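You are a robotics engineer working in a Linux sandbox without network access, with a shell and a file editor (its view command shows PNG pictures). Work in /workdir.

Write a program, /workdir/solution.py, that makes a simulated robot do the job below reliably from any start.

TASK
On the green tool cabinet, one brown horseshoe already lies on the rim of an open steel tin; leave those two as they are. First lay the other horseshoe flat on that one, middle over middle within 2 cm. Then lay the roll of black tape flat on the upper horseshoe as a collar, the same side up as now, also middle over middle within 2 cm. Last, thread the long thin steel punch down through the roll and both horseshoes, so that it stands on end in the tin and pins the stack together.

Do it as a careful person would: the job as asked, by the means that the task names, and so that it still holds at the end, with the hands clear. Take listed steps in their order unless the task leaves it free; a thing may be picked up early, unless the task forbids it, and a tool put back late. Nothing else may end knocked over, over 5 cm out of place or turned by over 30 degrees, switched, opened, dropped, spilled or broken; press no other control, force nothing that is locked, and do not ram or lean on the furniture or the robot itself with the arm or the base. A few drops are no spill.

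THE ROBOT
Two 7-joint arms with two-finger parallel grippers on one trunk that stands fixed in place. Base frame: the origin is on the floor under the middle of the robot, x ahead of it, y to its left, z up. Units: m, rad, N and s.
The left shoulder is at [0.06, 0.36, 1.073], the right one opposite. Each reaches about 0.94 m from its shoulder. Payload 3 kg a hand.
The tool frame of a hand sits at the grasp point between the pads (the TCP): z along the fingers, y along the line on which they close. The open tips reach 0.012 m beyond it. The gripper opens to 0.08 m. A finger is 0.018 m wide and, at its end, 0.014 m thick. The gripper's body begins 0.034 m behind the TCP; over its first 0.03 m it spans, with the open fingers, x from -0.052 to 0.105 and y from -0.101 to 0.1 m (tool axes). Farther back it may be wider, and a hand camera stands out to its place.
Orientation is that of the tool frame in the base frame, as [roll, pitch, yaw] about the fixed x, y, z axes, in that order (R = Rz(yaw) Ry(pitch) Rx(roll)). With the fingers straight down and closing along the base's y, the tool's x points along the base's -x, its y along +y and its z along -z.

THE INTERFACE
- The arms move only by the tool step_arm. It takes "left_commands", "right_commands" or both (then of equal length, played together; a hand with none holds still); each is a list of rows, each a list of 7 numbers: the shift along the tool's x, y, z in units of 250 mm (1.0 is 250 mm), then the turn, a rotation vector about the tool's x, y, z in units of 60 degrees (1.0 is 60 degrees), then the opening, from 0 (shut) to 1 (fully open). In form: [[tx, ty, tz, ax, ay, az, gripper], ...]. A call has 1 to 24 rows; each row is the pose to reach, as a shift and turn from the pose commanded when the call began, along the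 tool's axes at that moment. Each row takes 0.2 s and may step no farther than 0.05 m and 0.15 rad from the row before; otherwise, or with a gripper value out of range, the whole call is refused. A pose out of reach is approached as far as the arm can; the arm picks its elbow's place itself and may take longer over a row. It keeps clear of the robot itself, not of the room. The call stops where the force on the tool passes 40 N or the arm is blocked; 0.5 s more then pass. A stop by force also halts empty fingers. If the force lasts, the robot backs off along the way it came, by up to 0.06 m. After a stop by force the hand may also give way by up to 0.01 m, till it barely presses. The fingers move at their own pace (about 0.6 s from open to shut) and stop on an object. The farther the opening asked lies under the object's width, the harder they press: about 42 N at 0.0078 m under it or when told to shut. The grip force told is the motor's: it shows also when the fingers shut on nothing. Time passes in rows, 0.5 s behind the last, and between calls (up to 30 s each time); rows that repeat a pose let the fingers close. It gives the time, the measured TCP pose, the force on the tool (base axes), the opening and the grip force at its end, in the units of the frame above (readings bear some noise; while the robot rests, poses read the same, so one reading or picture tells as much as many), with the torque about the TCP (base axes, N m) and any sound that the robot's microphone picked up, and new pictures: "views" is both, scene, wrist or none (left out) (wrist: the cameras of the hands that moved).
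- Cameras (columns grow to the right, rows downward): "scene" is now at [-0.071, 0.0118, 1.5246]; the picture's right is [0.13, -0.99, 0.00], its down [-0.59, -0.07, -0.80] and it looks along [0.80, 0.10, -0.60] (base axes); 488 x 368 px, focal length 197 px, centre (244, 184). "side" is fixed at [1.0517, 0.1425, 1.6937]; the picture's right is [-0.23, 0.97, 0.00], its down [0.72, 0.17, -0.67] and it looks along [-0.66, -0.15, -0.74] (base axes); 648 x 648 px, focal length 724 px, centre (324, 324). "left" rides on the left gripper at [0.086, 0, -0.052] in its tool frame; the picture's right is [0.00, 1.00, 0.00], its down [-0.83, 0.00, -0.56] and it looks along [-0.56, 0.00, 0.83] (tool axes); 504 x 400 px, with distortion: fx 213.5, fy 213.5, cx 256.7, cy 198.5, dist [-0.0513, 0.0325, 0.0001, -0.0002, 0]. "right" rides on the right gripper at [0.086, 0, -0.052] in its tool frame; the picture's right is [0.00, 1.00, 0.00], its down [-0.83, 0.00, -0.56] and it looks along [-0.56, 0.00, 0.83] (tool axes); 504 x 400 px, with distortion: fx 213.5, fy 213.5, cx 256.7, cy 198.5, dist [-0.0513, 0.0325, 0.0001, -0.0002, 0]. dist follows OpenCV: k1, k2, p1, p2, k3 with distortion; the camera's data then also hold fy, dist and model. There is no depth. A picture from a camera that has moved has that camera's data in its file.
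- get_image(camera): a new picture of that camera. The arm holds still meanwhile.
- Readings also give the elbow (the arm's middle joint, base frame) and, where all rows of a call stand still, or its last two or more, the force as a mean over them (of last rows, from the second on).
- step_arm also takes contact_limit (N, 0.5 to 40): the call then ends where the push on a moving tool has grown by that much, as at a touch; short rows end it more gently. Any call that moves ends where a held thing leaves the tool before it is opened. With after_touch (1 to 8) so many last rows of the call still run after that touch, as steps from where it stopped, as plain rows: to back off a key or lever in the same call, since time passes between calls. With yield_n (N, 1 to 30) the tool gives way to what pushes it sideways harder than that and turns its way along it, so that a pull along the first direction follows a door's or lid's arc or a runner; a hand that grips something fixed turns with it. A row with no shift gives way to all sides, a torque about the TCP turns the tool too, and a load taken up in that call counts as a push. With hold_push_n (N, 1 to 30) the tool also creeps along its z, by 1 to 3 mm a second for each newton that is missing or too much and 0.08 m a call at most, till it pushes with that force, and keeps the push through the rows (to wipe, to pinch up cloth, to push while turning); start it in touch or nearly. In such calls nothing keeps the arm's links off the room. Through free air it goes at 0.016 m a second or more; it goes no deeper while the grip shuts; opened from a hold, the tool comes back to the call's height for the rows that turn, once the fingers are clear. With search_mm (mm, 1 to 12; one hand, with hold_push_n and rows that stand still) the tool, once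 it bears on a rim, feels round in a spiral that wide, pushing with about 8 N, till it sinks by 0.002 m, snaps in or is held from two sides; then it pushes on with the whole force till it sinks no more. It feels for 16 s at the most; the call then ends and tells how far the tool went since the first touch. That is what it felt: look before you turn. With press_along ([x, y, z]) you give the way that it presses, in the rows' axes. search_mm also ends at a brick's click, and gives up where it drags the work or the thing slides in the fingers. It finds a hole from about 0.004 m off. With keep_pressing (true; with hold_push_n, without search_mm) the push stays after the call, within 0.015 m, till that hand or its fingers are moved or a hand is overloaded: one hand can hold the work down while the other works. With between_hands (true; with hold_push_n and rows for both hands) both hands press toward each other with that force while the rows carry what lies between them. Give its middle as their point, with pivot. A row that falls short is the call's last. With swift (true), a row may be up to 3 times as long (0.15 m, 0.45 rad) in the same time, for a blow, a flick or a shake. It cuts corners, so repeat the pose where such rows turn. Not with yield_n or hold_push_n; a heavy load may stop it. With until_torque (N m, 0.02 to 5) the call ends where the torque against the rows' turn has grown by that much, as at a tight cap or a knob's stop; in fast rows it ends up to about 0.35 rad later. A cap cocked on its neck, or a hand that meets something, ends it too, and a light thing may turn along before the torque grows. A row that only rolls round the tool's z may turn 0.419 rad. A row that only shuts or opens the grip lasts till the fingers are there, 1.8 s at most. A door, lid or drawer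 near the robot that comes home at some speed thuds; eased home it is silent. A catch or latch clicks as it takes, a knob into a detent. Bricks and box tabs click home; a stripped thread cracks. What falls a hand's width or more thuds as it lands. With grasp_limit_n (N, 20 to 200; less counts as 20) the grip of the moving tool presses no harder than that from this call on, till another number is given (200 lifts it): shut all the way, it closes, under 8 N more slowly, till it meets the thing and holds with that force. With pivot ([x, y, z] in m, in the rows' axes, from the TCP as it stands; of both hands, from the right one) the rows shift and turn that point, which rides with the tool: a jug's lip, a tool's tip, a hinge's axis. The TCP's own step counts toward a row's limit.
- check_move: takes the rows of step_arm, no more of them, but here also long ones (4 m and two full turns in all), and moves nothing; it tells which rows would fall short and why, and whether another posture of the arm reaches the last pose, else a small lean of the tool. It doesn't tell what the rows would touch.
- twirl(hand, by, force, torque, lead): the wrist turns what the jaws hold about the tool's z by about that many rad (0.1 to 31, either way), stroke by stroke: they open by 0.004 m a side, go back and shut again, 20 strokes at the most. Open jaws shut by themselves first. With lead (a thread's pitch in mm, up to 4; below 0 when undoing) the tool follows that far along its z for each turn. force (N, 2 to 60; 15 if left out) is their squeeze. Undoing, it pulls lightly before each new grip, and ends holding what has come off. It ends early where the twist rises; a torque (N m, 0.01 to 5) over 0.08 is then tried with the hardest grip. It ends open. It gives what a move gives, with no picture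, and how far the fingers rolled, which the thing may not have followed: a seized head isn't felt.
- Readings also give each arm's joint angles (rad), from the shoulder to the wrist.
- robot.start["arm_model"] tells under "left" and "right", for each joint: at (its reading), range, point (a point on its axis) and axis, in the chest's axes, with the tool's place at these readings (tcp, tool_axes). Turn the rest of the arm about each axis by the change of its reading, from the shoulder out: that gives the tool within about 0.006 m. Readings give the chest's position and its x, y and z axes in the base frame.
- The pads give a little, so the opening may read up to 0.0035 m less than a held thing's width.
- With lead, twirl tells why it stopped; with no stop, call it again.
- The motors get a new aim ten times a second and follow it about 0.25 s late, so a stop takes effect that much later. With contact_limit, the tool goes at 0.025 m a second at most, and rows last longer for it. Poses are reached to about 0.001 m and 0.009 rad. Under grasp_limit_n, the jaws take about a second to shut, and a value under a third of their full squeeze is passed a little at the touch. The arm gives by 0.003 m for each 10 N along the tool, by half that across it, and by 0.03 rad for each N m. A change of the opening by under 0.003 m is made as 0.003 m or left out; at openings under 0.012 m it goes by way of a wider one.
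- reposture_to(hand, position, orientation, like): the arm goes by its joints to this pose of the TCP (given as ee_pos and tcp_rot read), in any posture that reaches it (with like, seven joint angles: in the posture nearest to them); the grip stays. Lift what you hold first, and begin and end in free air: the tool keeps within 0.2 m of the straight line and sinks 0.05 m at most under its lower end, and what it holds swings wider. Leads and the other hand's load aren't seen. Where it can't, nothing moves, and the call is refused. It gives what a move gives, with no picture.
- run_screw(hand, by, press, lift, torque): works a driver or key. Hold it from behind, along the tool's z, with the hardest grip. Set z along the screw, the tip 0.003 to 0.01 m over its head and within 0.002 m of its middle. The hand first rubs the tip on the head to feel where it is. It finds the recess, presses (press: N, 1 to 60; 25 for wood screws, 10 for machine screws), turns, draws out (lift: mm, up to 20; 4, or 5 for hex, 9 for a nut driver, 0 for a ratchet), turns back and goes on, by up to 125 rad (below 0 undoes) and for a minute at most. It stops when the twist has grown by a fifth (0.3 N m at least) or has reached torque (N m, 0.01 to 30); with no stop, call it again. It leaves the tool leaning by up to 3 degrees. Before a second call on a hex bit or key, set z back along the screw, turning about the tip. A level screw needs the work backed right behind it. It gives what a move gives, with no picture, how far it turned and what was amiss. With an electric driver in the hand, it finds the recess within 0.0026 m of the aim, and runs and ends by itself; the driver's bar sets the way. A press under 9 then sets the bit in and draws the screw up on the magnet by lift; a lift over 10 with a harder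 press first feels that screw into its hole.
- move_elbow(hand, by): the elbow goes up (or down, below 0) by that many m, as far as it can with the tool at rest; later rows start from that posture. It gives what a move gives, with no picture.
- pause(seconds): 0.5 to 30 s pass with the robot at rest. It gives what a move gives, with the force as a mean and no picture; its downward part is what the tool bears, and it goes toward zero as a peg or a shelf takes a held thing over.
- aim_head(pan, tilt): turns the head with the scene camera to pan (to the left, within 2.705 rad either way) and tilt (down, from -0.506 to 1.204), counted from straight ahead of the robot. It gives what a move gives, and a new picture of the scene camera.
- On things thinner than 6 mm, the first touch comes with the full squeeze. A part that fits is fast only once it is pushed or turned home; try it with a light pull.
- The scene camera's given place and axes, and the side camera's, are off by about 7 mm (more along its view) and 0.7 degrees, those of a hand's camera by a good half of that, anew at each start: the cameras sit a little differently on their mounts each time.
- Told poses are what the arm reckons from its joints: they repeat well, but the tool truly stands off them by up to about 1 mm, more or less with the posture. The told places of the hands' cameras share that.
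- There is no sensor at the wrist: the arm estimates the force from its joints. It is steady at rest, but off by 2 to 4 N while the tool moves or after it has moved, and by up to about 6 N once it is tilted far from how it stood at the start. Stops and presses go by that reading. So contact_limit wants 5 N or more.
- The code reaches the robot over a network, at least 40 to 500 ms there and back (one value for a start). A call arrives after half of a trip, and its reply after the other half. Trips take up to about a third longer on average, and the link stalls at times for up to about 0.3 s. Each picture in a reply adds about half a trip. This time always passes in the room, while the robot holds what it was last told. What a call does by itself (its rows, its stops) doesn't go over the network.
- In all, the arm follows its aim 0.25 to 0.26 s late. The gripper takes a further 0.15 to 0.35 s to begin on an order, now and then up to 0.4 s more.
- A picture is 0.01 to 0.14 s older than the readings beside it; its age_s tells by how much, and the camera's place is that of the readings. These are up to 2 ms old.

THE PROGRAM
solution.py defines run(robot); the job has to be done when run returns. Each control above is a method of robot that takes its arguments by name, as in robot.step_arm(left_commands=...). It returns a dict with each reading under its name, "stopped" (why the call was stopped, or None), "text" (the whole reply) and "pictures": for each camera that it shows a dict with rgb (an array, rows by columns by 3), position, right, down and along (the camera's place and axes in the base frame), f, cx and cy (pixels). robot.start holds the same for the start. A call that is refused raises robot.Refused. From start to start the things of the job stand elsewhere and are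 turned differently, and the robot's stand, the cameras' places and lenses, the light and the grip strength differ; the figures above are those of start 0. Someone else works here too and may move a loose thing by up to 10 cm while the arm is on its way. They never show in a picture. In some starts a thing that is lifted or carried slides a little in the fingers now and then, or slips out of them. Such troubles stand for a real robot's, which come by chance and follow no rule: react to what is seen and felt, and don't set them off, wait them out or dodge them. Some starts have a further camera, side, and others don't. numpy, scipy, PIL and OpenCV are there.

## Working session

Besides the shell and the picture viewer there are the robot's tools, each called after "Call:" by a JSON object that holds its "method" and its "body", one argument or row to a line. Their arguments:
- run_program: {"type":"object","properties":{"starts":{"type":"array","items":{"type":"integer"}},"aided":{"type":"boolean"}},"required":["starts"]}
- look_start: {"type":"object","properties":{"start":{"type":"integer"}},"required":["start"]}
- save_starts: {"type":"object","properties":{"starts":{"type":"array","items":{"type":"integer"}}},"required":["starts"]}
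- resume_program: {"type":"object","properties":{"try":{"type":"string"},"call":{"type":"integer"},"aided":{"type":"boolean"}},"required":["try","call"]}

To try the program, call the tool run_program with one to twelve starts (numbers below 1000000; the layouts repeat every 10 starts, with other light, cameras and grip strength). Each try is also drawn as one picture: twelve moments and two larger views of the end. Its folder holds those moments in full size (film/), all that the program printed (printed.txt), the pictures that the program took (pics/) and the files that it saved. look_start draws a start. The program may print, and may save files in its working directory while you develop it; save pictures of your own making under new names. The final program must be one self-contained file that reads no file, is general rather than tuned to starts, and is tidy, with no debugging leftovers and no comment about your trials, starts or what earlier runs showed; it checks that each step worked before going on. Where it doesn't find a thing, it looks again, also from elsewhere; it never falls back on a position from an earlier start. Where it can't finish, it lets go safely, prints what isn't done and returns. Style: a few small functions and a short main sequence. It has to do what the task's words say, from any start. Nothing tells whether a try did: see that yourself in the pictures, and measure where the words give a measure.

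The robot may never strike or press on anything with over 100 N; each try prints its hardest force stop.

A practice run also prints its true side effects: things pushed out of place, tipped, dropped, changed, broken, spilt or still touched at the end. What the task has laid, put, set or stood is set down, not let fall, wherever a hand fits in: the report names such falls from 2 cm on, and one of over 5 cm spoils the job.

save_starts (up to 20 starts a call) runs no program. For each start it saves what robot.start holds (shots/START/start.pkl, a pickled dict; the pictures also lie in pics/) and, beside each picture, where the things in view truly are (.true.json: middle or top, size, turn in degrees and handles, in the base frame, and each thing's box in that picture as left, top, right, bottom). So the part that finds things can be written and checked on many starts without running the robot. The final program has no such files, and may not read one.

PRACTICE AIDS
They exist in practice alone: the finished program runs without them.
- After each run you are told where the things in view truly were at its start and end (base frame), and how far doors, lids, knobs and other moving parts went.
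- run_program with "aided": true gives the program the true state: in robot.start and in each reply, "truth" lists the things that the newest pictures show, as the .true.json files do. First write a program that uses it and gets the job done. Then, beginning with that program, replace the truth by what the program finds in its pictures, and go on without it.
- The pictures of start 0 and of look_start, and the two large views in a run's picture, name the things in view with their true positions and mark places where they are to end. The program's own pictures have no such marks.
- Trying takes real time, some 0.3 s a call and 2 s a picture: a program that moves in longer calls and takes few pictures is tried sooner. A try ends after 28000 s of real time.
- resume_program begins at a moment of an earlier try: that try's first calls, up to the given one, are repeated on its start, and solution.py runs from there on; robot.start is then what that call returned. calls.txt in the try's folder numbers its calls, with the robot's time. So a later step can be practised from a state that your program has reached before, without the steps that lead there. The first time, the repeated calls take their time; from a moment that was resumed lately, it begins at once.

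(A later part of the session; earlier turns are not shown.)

```bash
cd /workdir; ls; wc -l main.py debug.py harness.py solution.py; cat main.py
```

```text
a.txt
b.txt
brief.sh
cal.pkl
debug.py
exp1.py
exp2.py
exp3.py
explib.py
harness.py
key.sh
main.py
main_v1.py
main_v2.py
main_v3.py
pics
runs
shots
solution.py
start0
summ.py
t1.py
t10.py
t11.py
t12.py
t13.py
t14.py
t2.py
t20.py
t21.py
t22.py
t23.py
t24.py
t25.py
t26.py
t27.py
t28.py
t29.py
t3.py
t4.py
t5.py
t6.py
t7.py
t8.py
t9.py
tm.py
tools.py
tv.py
vision.py
   964 main.py
    67 debug.py
    27 harness.py
  1031 solution.py
  2089 total
"""Stack a horseshoe and a roll of tape on the horseshoe on the tin, and pin the stack with the punch."""
from collections import namedtuple
from contextlib import suppress
from copy import copy
from itertools import product

import cv2
import numpy as np
from scipy.spatial.transform import Rotation

inv, norm, rad = np.linalg.inv, np.linalg.norm, np.radians
AHEAD, LEFT, UP = np.eye(3)
RANDOM = np.random.default_rng(0)
ROUNDS = 24

# Sizes in m. A ring's frame lies in the middle of its top; a shoe's toe and the punch's tip are toward +x.
SHOE_OUTER, SHOE_INNER, SHOE_HEEL = np.array([0.0635, 0.059, 1]), np.array([0.0445, 0.042, 1]), rad(144)
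CORE_INNER, CORE_OUTER, ROLL_OUTER = 0.038, 0.0412, 0.0575
SHOE_HEIGHT, ROLL_HEIGHT, TIN_HEIGHT, TIN_FLOOR = 0.008, 0.048, 0.06, 0.004
PUNCH_X, PUNCH_R = [-0.095, -0.088, 0.021, 0.095], [0.0055, 0.008, 0.008, 0.0023]
TRAY_HALF, LIP = np.array([0.222, 0.332]), 0.01
OPEN, AJAR, POST_RADIUS = 0.08, 0.044, 0.012


class Trouble(Exception):
    """A step did not go as planned."""


def require(condition, otherwise):
    if not condition:
        raise Trouble(otherwise)


# ---------------------------------------------------------------- geometry

def pose(position=(0, 0, 0), roll=0.0, pitch=0.0, yaw=0.0):
    frame = np.eye(4)
    frame[:3, :3] = Rotation.from_euler("xyz", [roll, pitch, yaw]).as_matrix()
    frame[:3, 3] = position
    return frame


def poses(steps):
    """Frames for rows of a shift and a rotation vector."""
    frames = np.tile(np.eye(4), (len(steps), 1, 1))
    frames[:, :3, :3] = Rotation.from_rotvec(steps[:, 3:]).as_matrix()
    frames[:, :3, 3] = steps[:, :3]
    return frames


def carry(frame, points):
    return np.asarray(points) @ frame[:3, :3].T + frame[:3, 3]


def raised(frame, by):
    return pose(by * UP) @ frame


def apart(a, b):
    return norm(a[:3, 3] - b[:3, 3])


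def turned(a, b):
    return Rotation.from_matrix(a[:3, :3].T @ b[:3, :3]).magnitude()


def unit(v):
    return v / norm(v, axis=-1, keepdims=True)


def wrap(angle):
    return (angle + np.pi) % (2 * np.pi) - np.pi


def heading(v):
    return np.arctan2(v[1], v[0])


def level(angle):
    return np.stack([np.cos(angle), np.sin(angle), 0 * angle], axis=-1)


def circle(count):
    return level(np.arange(count) * 2 * np.pi / count)


def tilt(frame):
    return np.arccos(min(frame[2, 2], 1))


def offset(a, b):
    """The level way from one frame to another."""
    return (b[:3, 3] - a[:3, 3]) * [1, 1, 0]


def lattice(xs, ys, zs):
    return np.stack(np.meshgrid(xs, ys, zs), axis=-1).reshape(-1, 3)


def strewn(frame, half, count):
    """Frames with any yaw, strewn over a box round the given one."""
    return frame @ poses(RANDOM.uniform(-1, 1, (count, 6)) * [*half, 0, 0, np.pi])


def jitter(frames, spread, about=None):
    steps = poses(RANDOM.normal(0, spread, (len(frames), 6)))
    return frames @ steps if about is None else about @ steps @ inv(about) @ frames


UPRIGHT = pose(pitch=np.pi / 2) @ pose(-PUNCH_X[-1] * AHEAD)  # the punch standing on its tip at the origin
PUNCH_GRIP = pose([-0.06, 0, 0.0085], np.pi, rad(-35))  # the tool in the frame of the lying punch


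# ---------------------------------------------------------------- models of the things: edge points and their outward sides

def outline(points, outward, height, eye):
    """The outline of a flat part: walls that face the eye show their lower edge."""
    points, outward = np.vstack(points), np.vstack(outward)
    return points - np.outer(((eye - points) * outward).sum(1) > 0, height * UP), outward


def shoe_edges(eye, height=0.007):
    arc = level(np.linspace(-0.98, 0.98, 36) * SHOE_HEEL)
    points, outward = [arc * SHOE_OUTER, arc * SHOE_INNER], [unit(arc / SHOE_OUTER), -unit(arc / SHOE_INNER)]
    for side in (-1, 1):
        points.append(level(side * SHOE_HEEL) * np.linspace(SHOE_INNER, SHOE_OUTER, 6)[1:-1])
        outward.append([level(side * (SHOE_HEEL + np.pi / 2))] * 4)
    return outline(points, outward, height, eye)


def core_edges(eye):
    """The two edges of the top of the roll's cardboard core."""
    return np.r_[circle(36) * CORE_OUTER, circle(36) * CORE_INNER], np.r_[circle(36), -circle(36)]


def tray_edges(eye):
    points, outward = [], []
    for side in circle(4):
        points.append((side + np.outer(np.linspace(-0.95, 0.95, 16), np.cross(UP, side))) * [*TRAY_HALF, 0] + LIP * UP)
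        outward.append([-side] * 16)
    return outline(points, outward, LIP / 2, eye)


def punch_edges(eye):
    """The ends and the visible corners of the eight-sided punch, each with the way down from its top."""
    x = np.linspace(-0.088, 0.093, 24)
    points, outward = [[[-0.094, 0, 0.004], [0.095, 0, 0.001]] * 3], [[-AHEAD, AHEAD] * 3]
    toward = unit(eye * [0, 1, 1])
    for corner in np.roll(level(rad(np.arange(22.5, 360, 45))), 1, axis=1):
        if corner @ toward > np.cos(rad(112.5) - 0.008 / norm(eye[1:])):
            points.append(np.outer(x, AHEAD) + np.outer(np.interp(x, PUNCH_X, PUNCH_R), corner))
            outward.append([np.sign(corner[1]) * np.cross(toward, AHEAD)] * len(x))
    return np.vstack(points), np.vstack(outward)


# tint: the mix of log colours that falls outward across an edge; shade: the weight of a step in brightness either way;
# coarse: the first width of the edges; body: how far inside an edge the thing may be probed;
# spread: the reach of a fit (shift, turn); height: of the frame over what the thing lies on.
Model = namedtuple("Model", "name edges tint shade coarse body spread height")
SHOE = Model("horseshoe", shoe_edges, (7, -5.6, -1.4), 0, 0.006, 0.009, np.array([0.004, 0.004, 0, 0, 0, 0.3]), SHOE_HEIGHT)
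ROLL = Model("roll", core_edges, (3, 5, -5), 0, 0.004, 0.0016, np.array([0.004, 0.004, 0, 0, 0, 0]), ROLL_HEIGHT)
PUNCH = Model("punch", punch_edges, (1.6, 1.6, 1.6), 0, 0.002, 0.004, np.array([0.01, 0.003, 0, 0, 0, 0.03]), 0.008)
TRAY = Model("rim", tray_edges, (-7, 8, 0.5), 0, 0.006, 0.006, np.array([0.008, 0.008, 0, 0, 0, 0.02]), 0)
SHOE_PAIR = SHOE._replace(edges=lambda eye: shoe_edges(eye, 0.015))
RAISED_PUNCH = PUNCH._replace(tint=(0, 0, 0), shade=1.5)
ASKEW = np.array([0, 0, 0.004, 0.08, 0.08, 0])
BLUE = (-0.5, -0.5, 1)


# ---------------------------------------------------------------- vision

class View:
    """A picture of a hand's camera, with the hand itself masked out."""

    def __init__(self, picture, correction, tool, width):
        told = pose(picture["position"])
        told[:3, :3] = np.c_[picture["right"], picture["down"], picture["along"]]
        self.frame, self.lens = told @ correction, picture
        self.colour = np.log(np.float32(picture["rgb"]) + 10)
        self.hidden = np.zeros(self.colour.shape[:2], np.uint8)
        self.hide(carry(tool, lattice([-0.03, 0.024], [-0.1, 0, 0.1], [-0.04, -0.05])))
        pad = lattice([-0.009, 0.009], [0.002, 0.013], [0.011, -0.012])
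        link = np.r_[lattice([-0.009, 0.009], [0.008, 0.013], [-0.003]), lattice([-0.009, 0.012], [0.014, 0.028], [-0.036])]
        for part in (pad, link):
            for side in (-1, 1):
                self.hide(carry(tool, (part + width / 2 * LEFT) * [1, side, 1]))

    def pixels(self, local):
        lens = self.lens
        k1, k2 = np.float32(lens.get("dist", [0, 0])[:2])
        depth = np.maximum(local[..., 2], 1e-3)
        x, y = local[..., 0] / depth, local[..., 1] / depth
        r2 = np.minimum(x * x + y * y, 2)
        scale = 1 + r2 * (k1 + r2 * k2)
        return np.float32(lens["cx"] + lens["f"] * scale * x), np.float32(lens["cy"] + lens.get("fy", lens["f"]) * scale * y)

    def spots(self, points):
        return np.int32(np.stack(self.pixels(carry(inv(self.frame), points)), axis=-1).round())

    def hide(self, points):
        cv2.fillConvexPoly(self.hidden, cv2.convexHull(self.spots(points)), 1)

    def masked(self, solids, borders=()):
        """A copy in which convex solids are hidden, and all that lies outside any of the borders."""
        view = copy(self)
        view.hidden = self.hidden.copy()
        for solid in solids:
            view.hide(solid)
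        for border in borders:
            view.hidden |= cv2.fillPoly(np.ones_like(self.hidden), [self.spots(border)], 0)
        return view

    def eye(self, frame):
        return carry(inv(frame), self.frame[:3, 3])

    def sampler(self, tints, blur):
        """A function that reads mixes of the log colours at points in the camera's frame; NaN where hidden."""
        layer = cv2.GaussianBlur(self.colour @ np.float32(tints).T, (0, 0), blur)
        layer[self.hidden > 0] = np.nan
        return lambda local: cv2.remap(layer, *self.pixels(local), cv2.INTER_LINEAR, borderValue=[np.nan] * 2)

    def contrasts(self, model, eye, gap):
        """A function that gives, for frames of the model, the contrast across each of its edge points."""
        points, outward = model.edges(eye)
        pixel = norm(eye) / self.lens["f"]
        gap = max(gap, pixel)
        sample = self.sampler([model.tint, [model.shade] * 3], 0.6 * gap / pixel)
        reach = gap / np.maximum(norm(np.cross(outward, unit(eye - points)), axis=1, keepdims=True), 0.4)
        probes = np.float32(np.r_[points - np.minimum(reach, model.body) * outward, points + reach * outward])

        def across(frames):
            local = np.float32(inv(self.frame) @ frames)
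            inside, outside = np.split(sample((local[:, :3, :3] @ probes.T + local[:, :3, 3:]).transpose(0, 2, 1)), 2, axis=1)
            return (inside - outside)[..., 0] + abs(inside - outside)[..., 1]
        return across

    def scorer(self, model, eye, gap):
        across = self.contrasts(model, eye, gap)
        return lambda frames: np.nan_to_num(np.tanh(across(frames))).mean(1)

    def shows(self, model, frame):
        """The share of the model's edge points that the picture bears out; a few may be hidden."""
        contrast = self.contrasts(model, self.eye(frame), 0.001)(frame[None])
        return (contrast > 0.2).sum() / max(np.isfinite(contrast).sum(), 0.75 * contrast.size)


def merit(views, model, frame):
    return np.mean([view.scorer(model, view.eye(frame), 0.0005)(frame[None])[0] for view in views])


def optimise(views, model, placed, spread, rounds=6):
    """Cross-entropy search, from coarse edges to fine ones, for the step with which placed(view, steps) suits the views."""
    best, cover = np.zeros(len(spread)), np.diag(spread ** 2)
    for gap in (model.coarse, model.coarse / 2.5, 0.0005):
        scores = [view.scorer(model, view.eye(placed(view, best[None])[0]), gap) for view in views]
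        for _ in range(rounds):
            trials = RANDOM.multivariate_normal(best, cover, 50 * len(spread))
            worth = np.mean([score(placed(view, trials)) for score, view in zip(scores, views)], axis=0)
            worth -= 0.002 * ((trials / (spread + 1e-6)) ** 2).sum(1)
            elite = trials[np.argsort(worth)[-len(trials) // 10:]]
            cover = 0.3 * cover + 0.7 * (elite - best).T @ (elite - best) / len(elite)
            best = elite.mean(0)
    return best * (spread > 0)


def fit(views, model, frame, spread=None, about=None):
    """The best match near a frame, which is shifted and turned in its own axes or in those of `about`."""
    about = frame if about is None else about

    def placed(view, steps):
        return about @ poses(steps) @ inv(about) @ frame
    return placed(None, optimise(views, model, placed, model.spread if spread is None else spread)[None])[0]


def search(views, model, frames, spread, about=None):
    """The best match of a model, starting from many guessed frames."""
    eyes = [UP * norm(view.eye(frames[0])) if about is None else view.eye(frames[0]) for view in views]
    scores = [view.scorer(model, eye, model.coarse) for view, eye in zip(views, eyes)]
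    for scatter in (2, 1.2, 0.6, 0):
        parts = np.array_split(frames, len(frames) // 3000 + 1)
        worth = np.concatenate([sum(score(part) for score in scores) for part in parts])
        frames = jitter(np.repeat(frames[np.argsort(-worth)[:300]], 15, axis=0), scatter * spread, about)
    found = []
    while len(frames) and len(found) < 6:
        found += [fit(views, model, frames[0] @ pose(yaw=yaw), spread, about) for yaw in ([0, np.pi] if about is None else [0])]
        frames = frames[abs(frames - frames[0]).max((1, 2)) > 0.03]
    return max(found, key=lambda frame: merit(views, model, frame))


def confirmed(views, model, frame, least):
    return max(view.shows(model, frame) for view in views) > least


def settled(views, model, frame, *rivals):
    """A ring's level frame, or a tilted one where that suits the views clearly better."""
    free = max([fit(views, model, frame, model.spread + ASKEW), *rivals], key=lambda rival: merit(views, model, rival))
    return free if tilt(free) > rad(4) and merit(views, model, free) > 1.15 * merit(views, model, frame) else frame


def hand_eye(views, shoe):
    """The frame of a shoe and the error of the camera's mount that suit all views of it."""
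    def placed(view, steps):
        return view.frame @ inv(poses(steps[:, 6:])) @ inv(view.frame) @ shoe @ poses(steps[:, :6])
    step = optimise(views, SHOE, placed, np.array([0.006] * 3 + [0, 0, 0.1] + [0.006] * 3 + [0.01] * 3), rounds=12)
    require(min(view.shows(SHOE, placed(view, step[None])[0]) for view in views) > 0.6, "the views of the horseshoe disagree")
    shift, correction = poses(step.reshape(2, 6))
    return shoe @ shift, correction


# ---------------------------------------------------------------- arms

class Arm:
    def __init__(self, robot, side):
        self.robot, self.side, self.sign = robot, side, 1 if side == "left" else -1
        self.reply, self.opening, self.correction = robot.start, OPEN, np.eye(4)
        self.shoulder = np.add(robot.start["chest position"], [0.06, 0.36 * self.sign, 0])
        self.mount = inv(self.tool) @ self.look().frame
        self.trail, self.load = [], np.zeros(3)  # the way back to where the held thing may lie, and its middle

    @property
    def tool(self):
        return pose(self.reply[self.side + "_ee_pos"], *self.reply[self.side + "_tcp_rot"])

    @property
    def width(self):
        return self.reply[self.side + "_width"]

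    @property
    def holds(self):
        return self.opening == 0 and self.width > 0.008

    def look(self):
        return View(self.robot.get_image(camera=self.side)["pictures"][self.side], self.correction, self.tool, self.width)

    def coordinates(self, tool):
< truncated lines 391-735 >
            extra, place = min(options, key=lambda option: option[0])
            room = min(room, bench.room(raised(place, 0.014), model.name))
            extra += 3 * abs(lean) + 4 * strain ** 2 + 100 * max(0.015 - room, 0) + 2 * norm(grip[:3, 3] - arm.shoulder)
            yield cost + extra, arm, grip, [place]


def choose(bench, plans):
    """The cheapest plan that its arm can carry out; after setbacks other ones get a chance."""
    plans = sorted(plans, key=lambda plan: plan[0] + 0.3 * bench.setbacks * RANDOM.random())
    for _, arm, grip, waypoints in plans[:40]:
        bench.park(bench.other(arm))
        if arm.reaches(arm.lifted(grip, bench.safe), grip, *waypoints[::len(waypoints) // 4 + 1], waypoints[-1]):
            return arm, grip, waypoints
    raise Trouble("no hand can get at it")


def follow(bench, arm, model, frame):
    """Where the approaching hand sees a thing. The punch is followed only sideways, as its tip is out of sight."""
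    views = [arm.look()]
    if model is PUNCH:
        bench.closeups = bench.closeups[-1:] + views
        seen, least, limit = fit(views, model, frame, model.spread * [0, 1, 1, 1, 1, 1]), 0.45, 0.008
    else:
        seen, least, limit = settled(views, model, fit(views, model, frame)), 0.55, 0.02
    require(confirmed(views, model, seen, least) and apart(seen, frame) < limit, "it has moved")
    return seen


def pick(bench, arm, model, grip):
    """Approach a thing, following it by eye, and shut the fingers on it. Returns its frame in the tool's."""
    frame = bench.places[model.name]
    held = inv(grip) @ frame
    arm.opening = AJAR
    arm.travel(raised(grip, 0.1), bench.safe)
    frame = follow(bench, arm, model, frame)
    arm.move(frame @ inv(held) @ pose((-0.045 if model is ROLL else -0.03) * UP), step=0.03)
    frame = follow(bench, arm, model, frame)
    grip = frame @ inv(held)
    require(not arm.run([grip @ pose(-0.003 * UP)], 0.005, contact_limit=8), "something is in the way")
    arm.run([grip], 0.001, contact_limit=5)
    arm.grip(0, 0)
    arm.trail, arm.load = [arm.tool], held[:3, 3]
    require(arm.holds and arm.width < 0.026, "the fingers did not get hold of it")
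    return inv(arm.tool) @ frame


def put_back(arm):
    """Carry what is held back along its way, and set it down where it lay."""
    first, *later = arm.trail
    if arm.tool[2, 3] > first[2, 3] + 0.01:
        arm.move(*(frame for frame in later[::-1] if frame[2, 3] > first[2, 3] + 0.03), raised(first, 0.03))
    arm.set_down(first, 0.04)


def recover(bench, arm):
    """After a setback, set down what a hand holds and get it clear of the things."""
    with suppress(Trouble):
        if arm.holds:
            put_back(arm)
    with suppress(Trouble):
        if arm.holds:
            arm.run([raised(arm.tool, bench.middle[2] - arm.tool[2, 3])], 0.003, contact_limit=6)
    with suppress(Trouble):
        if arm.opening < OPEN and arm.tool[2, 3] < bench.safe:
            arm.release(AJAR, AJAR)
    arm.opening = OPEN
    try:
        bench.park(arm)
    except Trouble:
        berth = bench.berth(arm)
        angles = Rotation.from_matrix(berth[:3, :3]).as_euler("xyz")
        arm.reply = arm.robot.reposture_to(hand=arm.side, position=berth[:3, 3].tolist(), orientation=angles.tolist(),
                                           like=list(arm.robot.start[arm.side + "_joint angles"]))


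# ---------------------------------------------------------------- the horseshoe and the roll

def ring_in_hand(bench, arm, model, held):
    """Where a ring sits in the fingers now, as their camera sees it."""
    views, tool = [arm.look().masked(bench.solids(bench.tops("base")))], arm.tool
    model = model._replace(shade=0.7 if model is SHOE else 0, coarse=model.coarse / 2)
    spread = np.array([0.005, 0.0015, 0.0025 + model.height / 7, 0.07, 0.2, 0.05])
    near = fit(views, model, tool @ held, spread / 6, tool)
    far = search(views, model, jitter(np.tile(tool @ held, (20000, 1, 1)), spread, tool), spread / 5, tool)
    seen = far if merit(views, model, far) > 1.08 * merit(views, model, near) else near
    return inv(tool) @ seen if confirmed(views, model, seen, 0.5) else held


def still_held(bench, arm, model, held, gripped):
    """Where a ring sits in the fingers now. It must not have sunk far since it was gripped."""
    held = ring_in_hand(bench, arm, model, held)
    require(held[2, 3] - gripped[2, 3] < 0.3 * model.height * (1 + bench.setbacks // 3), "it is sliding out of the fingers")
    return held


def drift(bench, arm, ring, below):
    """The shift of the stack, in case the idle hand sees it clearly elsewhere than it was."""
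    view = bench.other(arm).look().masked([carry(ring, 0.07 * circle(18) - height * UP) for height in (0, 0.02, 0.04)])
    height = below[2, 3] - bench.places["base"][2, 3]
    model = SHOE_PAIR if height > SHOE_HEIGHT / 2 else SHOE
    seen = search_stack(bench, [view], model, height)
    shift = pose(offset(below, seen) * (confirmed([view], model, seen, 0.8) and apart(below, seen) > 0.02))
    for name in ("base", "horseshoe"):
        if bench.places[name] is not None:
            bench.note(SHOE, shift @ bench.places[name], name)
    return shift


def shorten_retreat(bench, arm, model, held, away):
    """Let the way back end at the nearest free spot on the mat, since a sliding ring does not stand a long way."""
    for distance in np.arange(0.02, 0.11, 0.02):
        over = pose(distance * away) @ arm.tool
        down = raised(over, bench.middle[2] + model.height - (over @ held)[2, 3])
        if bench.gaps(bench.footprint(model, down @ held)).min() > 0.018 and bench.room(raised(down, 0.005)) > 0.008:
            arm.trail = [down, over, arm.tool]
            return


def lay(bench, model):
    """Lay a ring flat on the stack, middle over middle. Beside the stack, the hand makes sure of its hold."""
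    ring, below = bench.places[model.name], bench.places["base" if model is SHOE else "horseshoe"]
    turns = rad(np.arange(-110, 111, 10) if model is SHOE else np.arange(-180, 180, 15))
    goals = [(raised(below, model.height) @ pose(yaw=turn), 0.1 * turn ** 2 * (model is SHOE)) for turn in turns]
    arm, grip, (place,) = choose(bench, carrying_plans(bench, model, goals))
    goal, clearance = place @ inv(grip) @ ring, 0.02 if model is SHOE else 0.035
    away = level(heading(arm.shoulder - goal[:3, 3] if bench.on_stack(ring) else offset(goal, ring)))
    beside = raised(pose(0.14 * away) @ goal, clearance)
    held = gripped = ring_in_hand(bench, arm, model, pick(bench, arm, model, grip))
    bench.note(model, None)
    arm.move(raised(arm.tool, max(beside[2, 3] - ring[2, 3], clearance) + 0.06 * np.sin(tilt(ring))), step=0.015)
    if not bench.on_stack(ring):
        held = still_held(bench, arm, model, held, gripped)
    arm.move(beside @ inv(held))
    goal = drift(bench, arm, beside, below) @ goal
    shorten_retreat(bench, arm, model, held, away)
    held = still_held(bench, arm, model, held, gripped)
    arm.move(beside @ inv(held), raised(goal, clearance) @ inv(held))
    arm.set_down(goal @ inv(held), clearance - 0.003)
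    bench.note(model, goal)
    arm.release(0.04, 0.04)


# ---------------------------------------------------------------- the punch

def bearing(arm, point):
    """The yaw of the punch as it is tipped upright: the fingers then point a little inward of the arm's reach."""
    return np.pi + heading(point - arm.shoulder) - arm.sign * rad(35)


def raising(arm, punch, spot):
    """Frames of the punch as it is raised like a pole: its tip keeps low, so that its weight cannot swing it in the fingers."""
    tip = carry(punch, PUNCH_X[-1] * AHEAD)
    first = arm.coordinates(punch @ PUNCH_GRIP)[5]
    frames = []
    for share in np.linspace(0, 1, 13)[1:]:
        point = tip + (spot - tip) * share * [1, 1, 0] + 0.02 * share ** 3 * UP
        yaw = first + (bearing(arm, spot) - first) * share ** 2
        frames.append(pose(point, 0, (share - 1) * np.pi / 2, yaw) @ UPRIGHT)
    return frames


def punch_plans(bench):
    """Ways to grip the punch and raise it at a free spot that the other hand sees."""
    punch, stack = bench.places["punch"], bench.places["roll"][:3, 3]
    grip, tip = punch @ PUNCH_GRIP, carry(punch, PUNCH_X[-1] * AHEAD)
    hand, shaft = hand_points(0.016), lattice(np.linspace(-0.095, 0.095, 9), [-0.008, 0.008], [0.002])
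    if bench.room(grip, "punch") < 0.001:
        return
    for arm, spot in product(bench.arms, tip + lattice(np.linspace(-0.15, 0.15, 9), np.linspace(-0.15, 0.15, 9), [0])):
        frames = raising(arm, punch, spot)
        tools = [frame @ PUNCH_GRIP for frame in frames]
        strain = max(arm.strain(tool) for tool in [grip, *tools[2::3]])
        if strain < 1 and bench.inside(spot) > 0.04:
            swept = np.vstack([carry(tool, hand) for tool in tools] + [carry(frame, shaft) for frame in frames[2:]])
            room = bench.gaps(swept, "punch").min()
            eye = bench.vantage(bench.other(arm))
            in_line = abs(level(heading(spot - eye) + np.pi / 2) @ (stack - eye))
            cost = 100 * max(0.025 - room, 0) + 4 * strain ** 2 + 3 * norm(spot - tip) + 2 * norm(spot - arm.shoulder)
            if room > 0:
                yield cost + 10 * max(0.13 - bench.inside(spot), 0) + 20 * max(0.09 - in_line, 0), arm, grip, tools


def punch_in_hand(bench, arm, held, least):
    """Where the punch sits in the fingers: the other hand sees from the side whether it has swung or slid clearly."""
    tool = arm.tool
    view = bench.watch(bench.other(arm), (tool @ held)[:3, 3] + 0.04 * UP)
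    fine = np.array([0.002, 0.002, 0.002, 0.002, 0.02, 0.002])
    frames = jitter(np.tile(tool @ held, (10000, 1, 1)), np.array([0.004, 0.002, 0.004, 0.003, 0.2, 0.003]), tool)
    seen, near = search([view], RAISED_PUNCH, frames, fine, tool), fit([view], RAISED_PUNCH, tool @ held, fine * [1, 1, 1, 1, 0, 1], tool)
    if view.shows(RAISED_PUNCH, seen) < 0.55 or merit([view], RAISED_PUNCH, seen) < least * merit([view], RAISED_PUNCH, near):
        return held
    seen = inv(tool) @ seen
    swung = pose(pitch=heading(held[[0, 2], 0]) - heading(seen[[0, 2], 0])) @ held
    return swung @ pose((inv(swung) @ seen)[0, 3] * AHEAD)


def thread(bench, model):
    """Stand the punch in the tin, already leaning toward the roll's wall, and ease it against that wall."""
    arm, grip, tools = choose(bench, punch_plans(bench))
    upright, roll = tools[-1] @ inv(PUNCH_GRIP), bench.places["roll"][:3, 3]
    held = pick(bench, arm, model, grip)
    require(arm.width > 0.014, "the fingers hold its thin end")
    arm.move(*(frame @ inv(held) for frame in raising(arm, arm.tool @ held, carry(upright, PUNCH_X[-1] * AHEAD))))
    held = punch_in_hand(bench, arm, held, 0.9)
    floor = pose([*roll[:2], bench.middle[2] + TIN_FLOOR], yaw=bearing(arm, roll))
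    goal = floor @ pose(-0.005 * arm.sign * LEFT, arm.sign * rad(9)) @ UPRIGHT
    above = raised(goal, roll[2] - floor[2, 3] + 0.03)
    arm.move(raised(upright, above[2, 3] - upright[2, 3]) @ inv(held), above @ inv(held))
    held = punch_in_hand(bench, arm, held, 1.2)
    arm.move(above @ inv(held), step=0.01)
    arm.set_down(goal @ inv(held), 0.03)
    bench.threaded = True
    arm.release(*np.arange(0.016, 0.058, 0.003))


# ---------------------------------------------------------------- a thing that has come to lie awkwardly

def cramped(bench, model):
    frame = bench.places[model.name]
    if model is PUNCH:
        return not any(punch_plans(bench))
    return not bench.on_stack(frame) and (tilt(frame) > rad(4) or norm(offset(bench.places["base"], frame)) < 0.135)


def awkwardness(bench, model, spot):
    """How ill a spot on the mat suits a thing: the way to it should be free and short, and a hand should get at it there."""
    frame = bench.places[model.name]
    way = np.vstack(np.linspace(bench.footprint(model, frame), bench.footprint(model, spot), 5)[1:])
    crowding = np.maximum(0.035 - bench.gaps(way, model.name), 0).reshape(4, -1).mean(1) @ [1, 1, 1, 3]
    if model is PUNCH:
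        room, strain = bench.room(spot @ PUNCH_GRIP, model.name), min(arm.strain(spot @ PUNCH_GRIP) for arm in bench.arms)
    else:
        room, strain = norm(offset(bench.places["base"], spot)) - 0.14, 0
    reach = min(norm(spot[:3, 3] - arm.shoulder) for arm in bench.arms)
    return 100 * (crowding + max(0.03 - room, 0)) + 4 * strain ** 2 + 2 * reach + 3 * apart(frame, spot) + 0.3 * turned(frame, spot)


def clearing_plans(bench, model, flat):
    """Ways to draw a thing to one of the better spots near it, with room for the hand all the way."""
    steps, turns = np.linspace(-0.12, 0.12, 9), rad([0, -30, 30, -60, 60] if model is PUNCH else [0])
    spots = [pose(step) @ flat @ pose(yaw=turn) for step, turn in product(lattice(steps, steps, [0]), turns)]
    goals = [(spot, awkwardness(bench, model, spot)) for spot in spots if bench.inside(posts(model, spot)).min() > 0.015]
    for goal in sorted(goals, key=lambda goal: goal[1])[:20]:
        for cost, arm, grip, places in carrying_plans(bench, model, [goal]):
            if all(bench.room(tool, model.name) > 0.001 for tool in arm.path(grip, places, 0.03, 0.5)):
                yield cost, arm, grip, places


def draw_clear(bench, model):
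    """Draw a thing low over the mat to a free spot, and lay it down there."""
    frame = bench.places[model.name]
    flat = pose([*frame[:2, 3], bench.middle[2] + model.height], yaw=heading(frame[:3, 0]))
    arm, grip, (place,) = choose(bench, clearing_plans(bench, model, flat))
    spot = place @ inv(grip) @ frame
    held = pick(bench, arm, model, grip)
    arm.move(raised(arm.tool, 0.004), raised(spot @ inv(flat) @ arm.tool, 0.006), raised(spot, 0.012) @ inv(held), step=0.01)
    arm.trail = [spot @ inv(held)]
    arm.set_down(spot @ inv(held), 0.02)
    arm.release(AJAR, AJAR)


# ---------------------------------------------------------------- the job

def run(robot):
    bench, left, reason = Bench(robot), [SHOE, ROLL, PUNCH], "it does not stay in place"
    for _ in range(ROUNDS):
        try:
            if bench.tray is None:
                get_bearings(bench)
            left = inspect(bench)
            if not left:
                print("Done: the horseshoes and the roll are stacked, and the punch stands in the tin.")
                return
            model = left[0]
            require(bench.places[model.name] is not None, "it is not to be seen")
            step = draw_clear if cramped(bench, model) else thread if model is PUNCH else lay
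            step(bench, model)
            bench.setbacks = 0
        except (Trouble, robot.Refused) as error:
            bench.setbacks, reason = bench.setbacks + 1, error
            for arm in sorted(bench.arms, key=lambda arm: arm.tool[2, 3]):
                with suppress(robot.Refused):
                    recover(bench, arm)
    print(f"Not in place: {', '.join(model.name for model in left)} ({reason}).")
```

```bash
cd /workdir; sed -n 335,560p main.py
```

```text
    def coordinates(self, tool):
        """Position and angles, the yaw counted so that a straight path keeps the last joint within its range."""
        roll, pitch, yaw = Rotation.from_matrix(tool[:3, :3]).as_euler("xyz")
        middle = np.pi + heading(tool[:3, 3] - self.shoulder) - self.sign * np.pi / 4
        return np.r_[tool[:3, 3], roll % (2 * np.pi), pitch, middle + wrap(yaw - middle)]

    def path(self, start, goals, step, turn):
        """Frames of the tool that take it, or the middle of what it holds, straight from goal to goal."""
        pivot, frames = pose(self.load * self.holds), []
        corners = [self.coordinates(frame @ pivot) for frame in (start, *goals)]
        for a, b in zip(corners, corners[1:]):
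            count = int(max(norm(b[:3] - a[:3]) / step, abs(b[3:] - a[3:]).sum() / turn)) + 1
            frames += [pose(c[:3], *c[3:]) @ inv(pivot) for c in np.linspace(a, b, count + 1)[1:]]
        return frames

    def commands(self, start, frames, openings=None):
        steps = inv(start) @ np.array(frames)
        openings = np.broadcast_to(self.opening if openings is None else openings, len(frames))
        rows = np.c_[steps[:, :3, 3] / 0.25, Rotation.from_matrix(steps[:, :3, :3]).as_rotvec() / rad(60), openings / OPEN]
        return {self.side + "_commands": rows.tolist()}

    def strains(self, tool):
        """For the arm's reach and for the wrist's range: zero well within it, one at its end."""
        along = tool[:3, 2]
        back = self.shoulder - tool[:3, 3] + 0.207 * along
        side = unit(back - along * (along @ back))
        twist = self.sign * np.arctan2(side @ tool[:3, 1], side @ tool[:3, 0])
        return (norm(back - 0.088 * side) - 0.62) / 0.095, (abs(wrap(twist + np.pi / 4)) - 2.0) / 0.75

    def strain(self, tool):
        return max(*self.strains(tool), 0)

    def lifted(self, tool, height):
        """A frame of the tool raised to a height, and drawn toward the shoulder as far as the reach demands."""
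        tool = raised(tool, max(height - tool[2, 3], 0))
        for _ in range(50):
            if self.strains(tool)[0] > 0.85:
                tool = pose(0.004 * level(heading(self.shoulder - tool[:3, 3]))) @ tool
        return tool

    def facing(self, eye, target, roll=0.0):
        """The tool's frame that puts the camera at `eye`, aimed at a target."""
        along = unit(target - eye)
        right = unit(np.cross(UP, along))
        camera = pose(eye)
        camera[:3, :3] = np.c_[right, np.cross(along, right), along]
        return camera @ pose(yaw=roll) @ inv(self.mount)

    def reaches(self, *goals):
        reply = self.robot.check_move(**self.commands(self.tool, self.path(self.tool, goals, 1, 1.6)))
        return "would fall short" not in reply["text"]

    def run(self, goals, step, **options):
        """Go through the goals. Returns whether the hand was stopped on the way."""
        start = self.tool
        frames = self.path(start, goals, step, 0.13)
        for first in range(0, len(frames), 24):
            part = frames[first:first + 24]
            self.reply = self.robot.step_arm(**self.commands(start, part), **options)
            start = part[-1]
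            require(self.opening > 0 or self.holds, "it slipped out of the fingers")
            if self.reply["stopped"]:
                return True
            require(apart(self.tool, start) < 0.008 and turned(self.tool, start) < 0.06, "the arm fell short")
        return False

    def move(self, *goals, step=0.02):
        require(not self.run(goals, step), "the arm was stopped")
        self.trail += goals

    def travel(self, goal, height):
        """Go to a goal, keeping at or over a height until the hand is over it."""
        self.move(*(self.lifted(frame, height) for frame in (self.tool, goal) if frame[2, 3] < height), goal, step=0.04)

    def set_down(self, goal, margin):
        """Lower what is held until it bears on something, which has to be within a margin over the goal."""
        self.run([raised(goal, 0.008)], 0.003, contact_limit=7)
        require(self.tool[2, 3] - goal[2, 3] < margin, "something is in the way")
        require(self.run([raised(goal, -0.016)], 0.001, contact_limit=5), "there is nothing to set it on")

    def grip(self, *openings):
        self.opening = openings[-1]
        self.reply = self.robot.step_arm(**self.commands(self.tool, [self.tool] * len(openings), openings))

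    def release(self, *openings):
        """Open the fingers and draw them back."""
        self.grip(*openings)
        self.move(self.tool @ pose(-0.06 * UP), step=0.015)


def hand_points(opening):
    """Points on the fingers, the gripper's body, its camera and the wrist, in the tool's frame."""
    half = opening / 2
    return np.r_[lattice([-0.009, 0.009], [-half - 0.014, -half, half, half + 0.014], [0.012]),
                 lattice([-0.009, 0.009], [-half - 0.026, half + 0.026], [-0.015]),
                 lattice([-0.032, 0, 0.032], np.linspace(-0.102, 0.102, 13), [-0.034, -0.07]),
                 lattice(np.linspace(-0.052, 0.105, 9), [-0.025, 0, 0.025], [-0.034, -0.07]),
                 lattice([-0.05, 0, 0.05], [-0.05, 0, 0.05], [-0.11, -0.16, -0.21])]


# ---------------------------------------------------------------- what is known of the cabinet's top

def posts(model, frame):
    """The tops of the upright posts that stand for a thing as an obstacle."""
    return carry(frame, lattice(np.linspace(-0.088, 0.088, 13), [0], [0.008]) if model is PUNCH else 0.051 * circle(24))


class Bench:
    """The arms, and the frames and posts of the things; "base" is the shoe that lies on the tin."""

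    def __init__(self, robot):
        self.arms = [Arm(robot, "left"), Arm(robot, "right")]
        self.middle = np.array([0.65, 0.0, 0.95])
        self.tray = None
        self.places, self.posts = dict.fromkeys(["base", "horseshoe", "roll", "punch"]), {}
        self.views, self.closeups = [], []
        self.setbacks, self.threaded = 0, False

    @property
    def safe(self):
        """A height at which a hand clears everything."""
        return self.middle[2] + 0.24

    def other(self, arm):
        return self.arms[arm is self.arms[0]]

    def vantage(self, arm):
        return np.array([0.4, 0.24 * arm.sign, self.middle[2] + 0.37])

    def berth(self, arm):
        """Where a hand is out of the other one's way and still overlooks the top."""
        return arm.facing(self.vantage(arm) + [-0.02, 0.18 * arm.sign, 0.04], self.middle + 0.1 * AHEAD)

    def park(self, arm):
        if apart(arm.tool, self.berth(arm)) > 0.01:
            arm.travel(self.berth(arm), self.safe)

    def watch(self, arm, target, aside=(0, 0, 0)):
        arm.opening = OPEN
        arm.travel(arm.facing(self.vantage(arm) + aside, target), self.safe)
        return arm.look()

    def survey(self):
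        """Look over the top with both hands, the one that has been at work first; after a setback from other places."""
        aside = min(self.setbacks, 1) * RANDOM.uniform([0, -0.03, -0.05], [0.12, 0.05, 0.03])
        arms = sorted(self.arms, key=lambda arm: arm.tool[2, 3])
        self.views = [self.watch(arm, self.middle + [0.14, 0.13 * arm.sign, 0], aside * [1, arm.sign, 1]) for arm in arms]

    def note(self, model, frame, name=None):
        name = name or model.name
        self.places[name] = frame
        self.posts.pop(name, None)
        if frame is not None:
            self.posts[name] = posts(model, frame)

    def tops(self, *names):
        return np.vstack([np.empty((0, 3))] + [tops for name, tops in self.posts.items() if name in names])

    def solids(self, tops, depth=np.inf):
        """Posts as convex solids, down to the mat or to a depth."""
        rim = (POST_RADIUS + 0.004) * circle(8)
        return [np.r_[top + rim, top + rim - min(top[2] - self.middle[2], depth) * UP] for top in tops]

    def inside(self, points):
        """How far points lie within the lip."""
        return (TRAY_HALF - abs(carry(inv(self.tray), points)[..., :2])).min(-1)

    def gaps(self, points, *without):
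        """The distances of points from the lip and from the things; negative also under the mat."""
        heights, tops = points[:, 2] - self.middle[2], self.tops(*(self.posts.keys() - without))
        to_lip = np.maximum(abs(self.inside(points) + LIP / 2) - LIP / 2, heights - LIP)
        to_posts = np.maximum(norm(points[:, None, :2] - tops[:, :2], axis=2) - POST_RADIUS, points[:, None, 2] - tops[:, 2])
        return np.where(heights > 0, np.minimum(to_lip, to_posts.min(1, initial=1)), -1)

    def room(self, tool, *without):
        """The room round a hand whose fingers are ajar."""
        return self.gaps(carry(tool, hand_points(AJAR)), *without).min()

    def footprint(self, model, frame):
        return posts(model, frame) * [1, 1, 0] + (self.middle[2] + 0.002) * UP

    def on_stack(self, frame):
        return frame is not None and frame[2, 3] - 0.06 * np.sin(tilt(frame)) > self.places["base"][2, 3] - 0.015


# ---------------------------------------------------------------- finding the things

def calibrate(bench, arm, shoe):
    """Look at the shoe on the tin from four sides, to find it and the error of the hand's camera."""
    bench.park(bench.other(arm))
    arm.correction, views, target = np.eye(4), [], shoe[:3, 3]
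    for distance, swing, slope, roll, beyond in ((0.3, 0, 45, 0, 0), (0.2, 0, 45, 60, 0), (0.18, 20, 55, 0, 0.07), (0.2, 0, 45, -60, 0)):
        along = level(heading(target - arm.shoulder) + rad(swing)) * np.sin(rad(slope)) - UP * np.cos(rad(slope))
        arm.move(arm.facing(target - distance * along, target + beyond * UP, rad(roll)), step=0.04)
        views.append(arm.look())
    shoe, arm.correction = hand_eye(views, shoe)
    bench.park(arm)
    return shoe


def find_base(views, middle):
    """The shoe on the tin, which is the higher one of the two."""
    shoes = []
    for _ in range(2):
        shoe = search(views, SHOE, strewn(pose(middle + 0.05 * UP), [0.3, 0.45, 0.12], 200000), SHOE.spread + [0, 0, 0.005, 0, 0, 0])
        require(confirmed(views, SHOE, shoe, 0.6), "two horseshoes are not to be seen")
        views = [view.masked([carry(shoe, 0.07 * circle(18))]) for view in views]
        shoes.append(shoe)
    lower, upper = sorted(shoes, key=lambda frame: frame[2, 3])
    require(upper[2, 3] - lower[2, 3] > TIN_HEIGHT / 2, "no horseshoe lies on the tin")
    return upper


def find_measure(bench):
    """The posts of the tape measure, which is the one blue thing on the top."""
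    points = carry(bench.tray, lattice(*(np.arange(-half, half, 0.005) for half in TRAY_HALF), [0.035]))
    blues = [view.sampler([BLUE, BLUE], 3)(carry(inv(view.frame), points)[None])[0, :, 0] for view in bench.views]
    blue = np.nan_to_num(blues).mean(0)
    return points[blue.argmax()] + [0.016, 0, 0.035] + np.r_[0.033 * circle(14), 0.012 * circle(4)] if blue.max() > 0.2 else points[:0]


def get_bearings(bench):
    """Find the shoe on the tin, and from it the cabinet's top."""
    bench.survey()
    guess = find_base(bench.views, bench.middle)
    first, second = (calibrate(bench, arm, guess) for arm in bench.arms)
```

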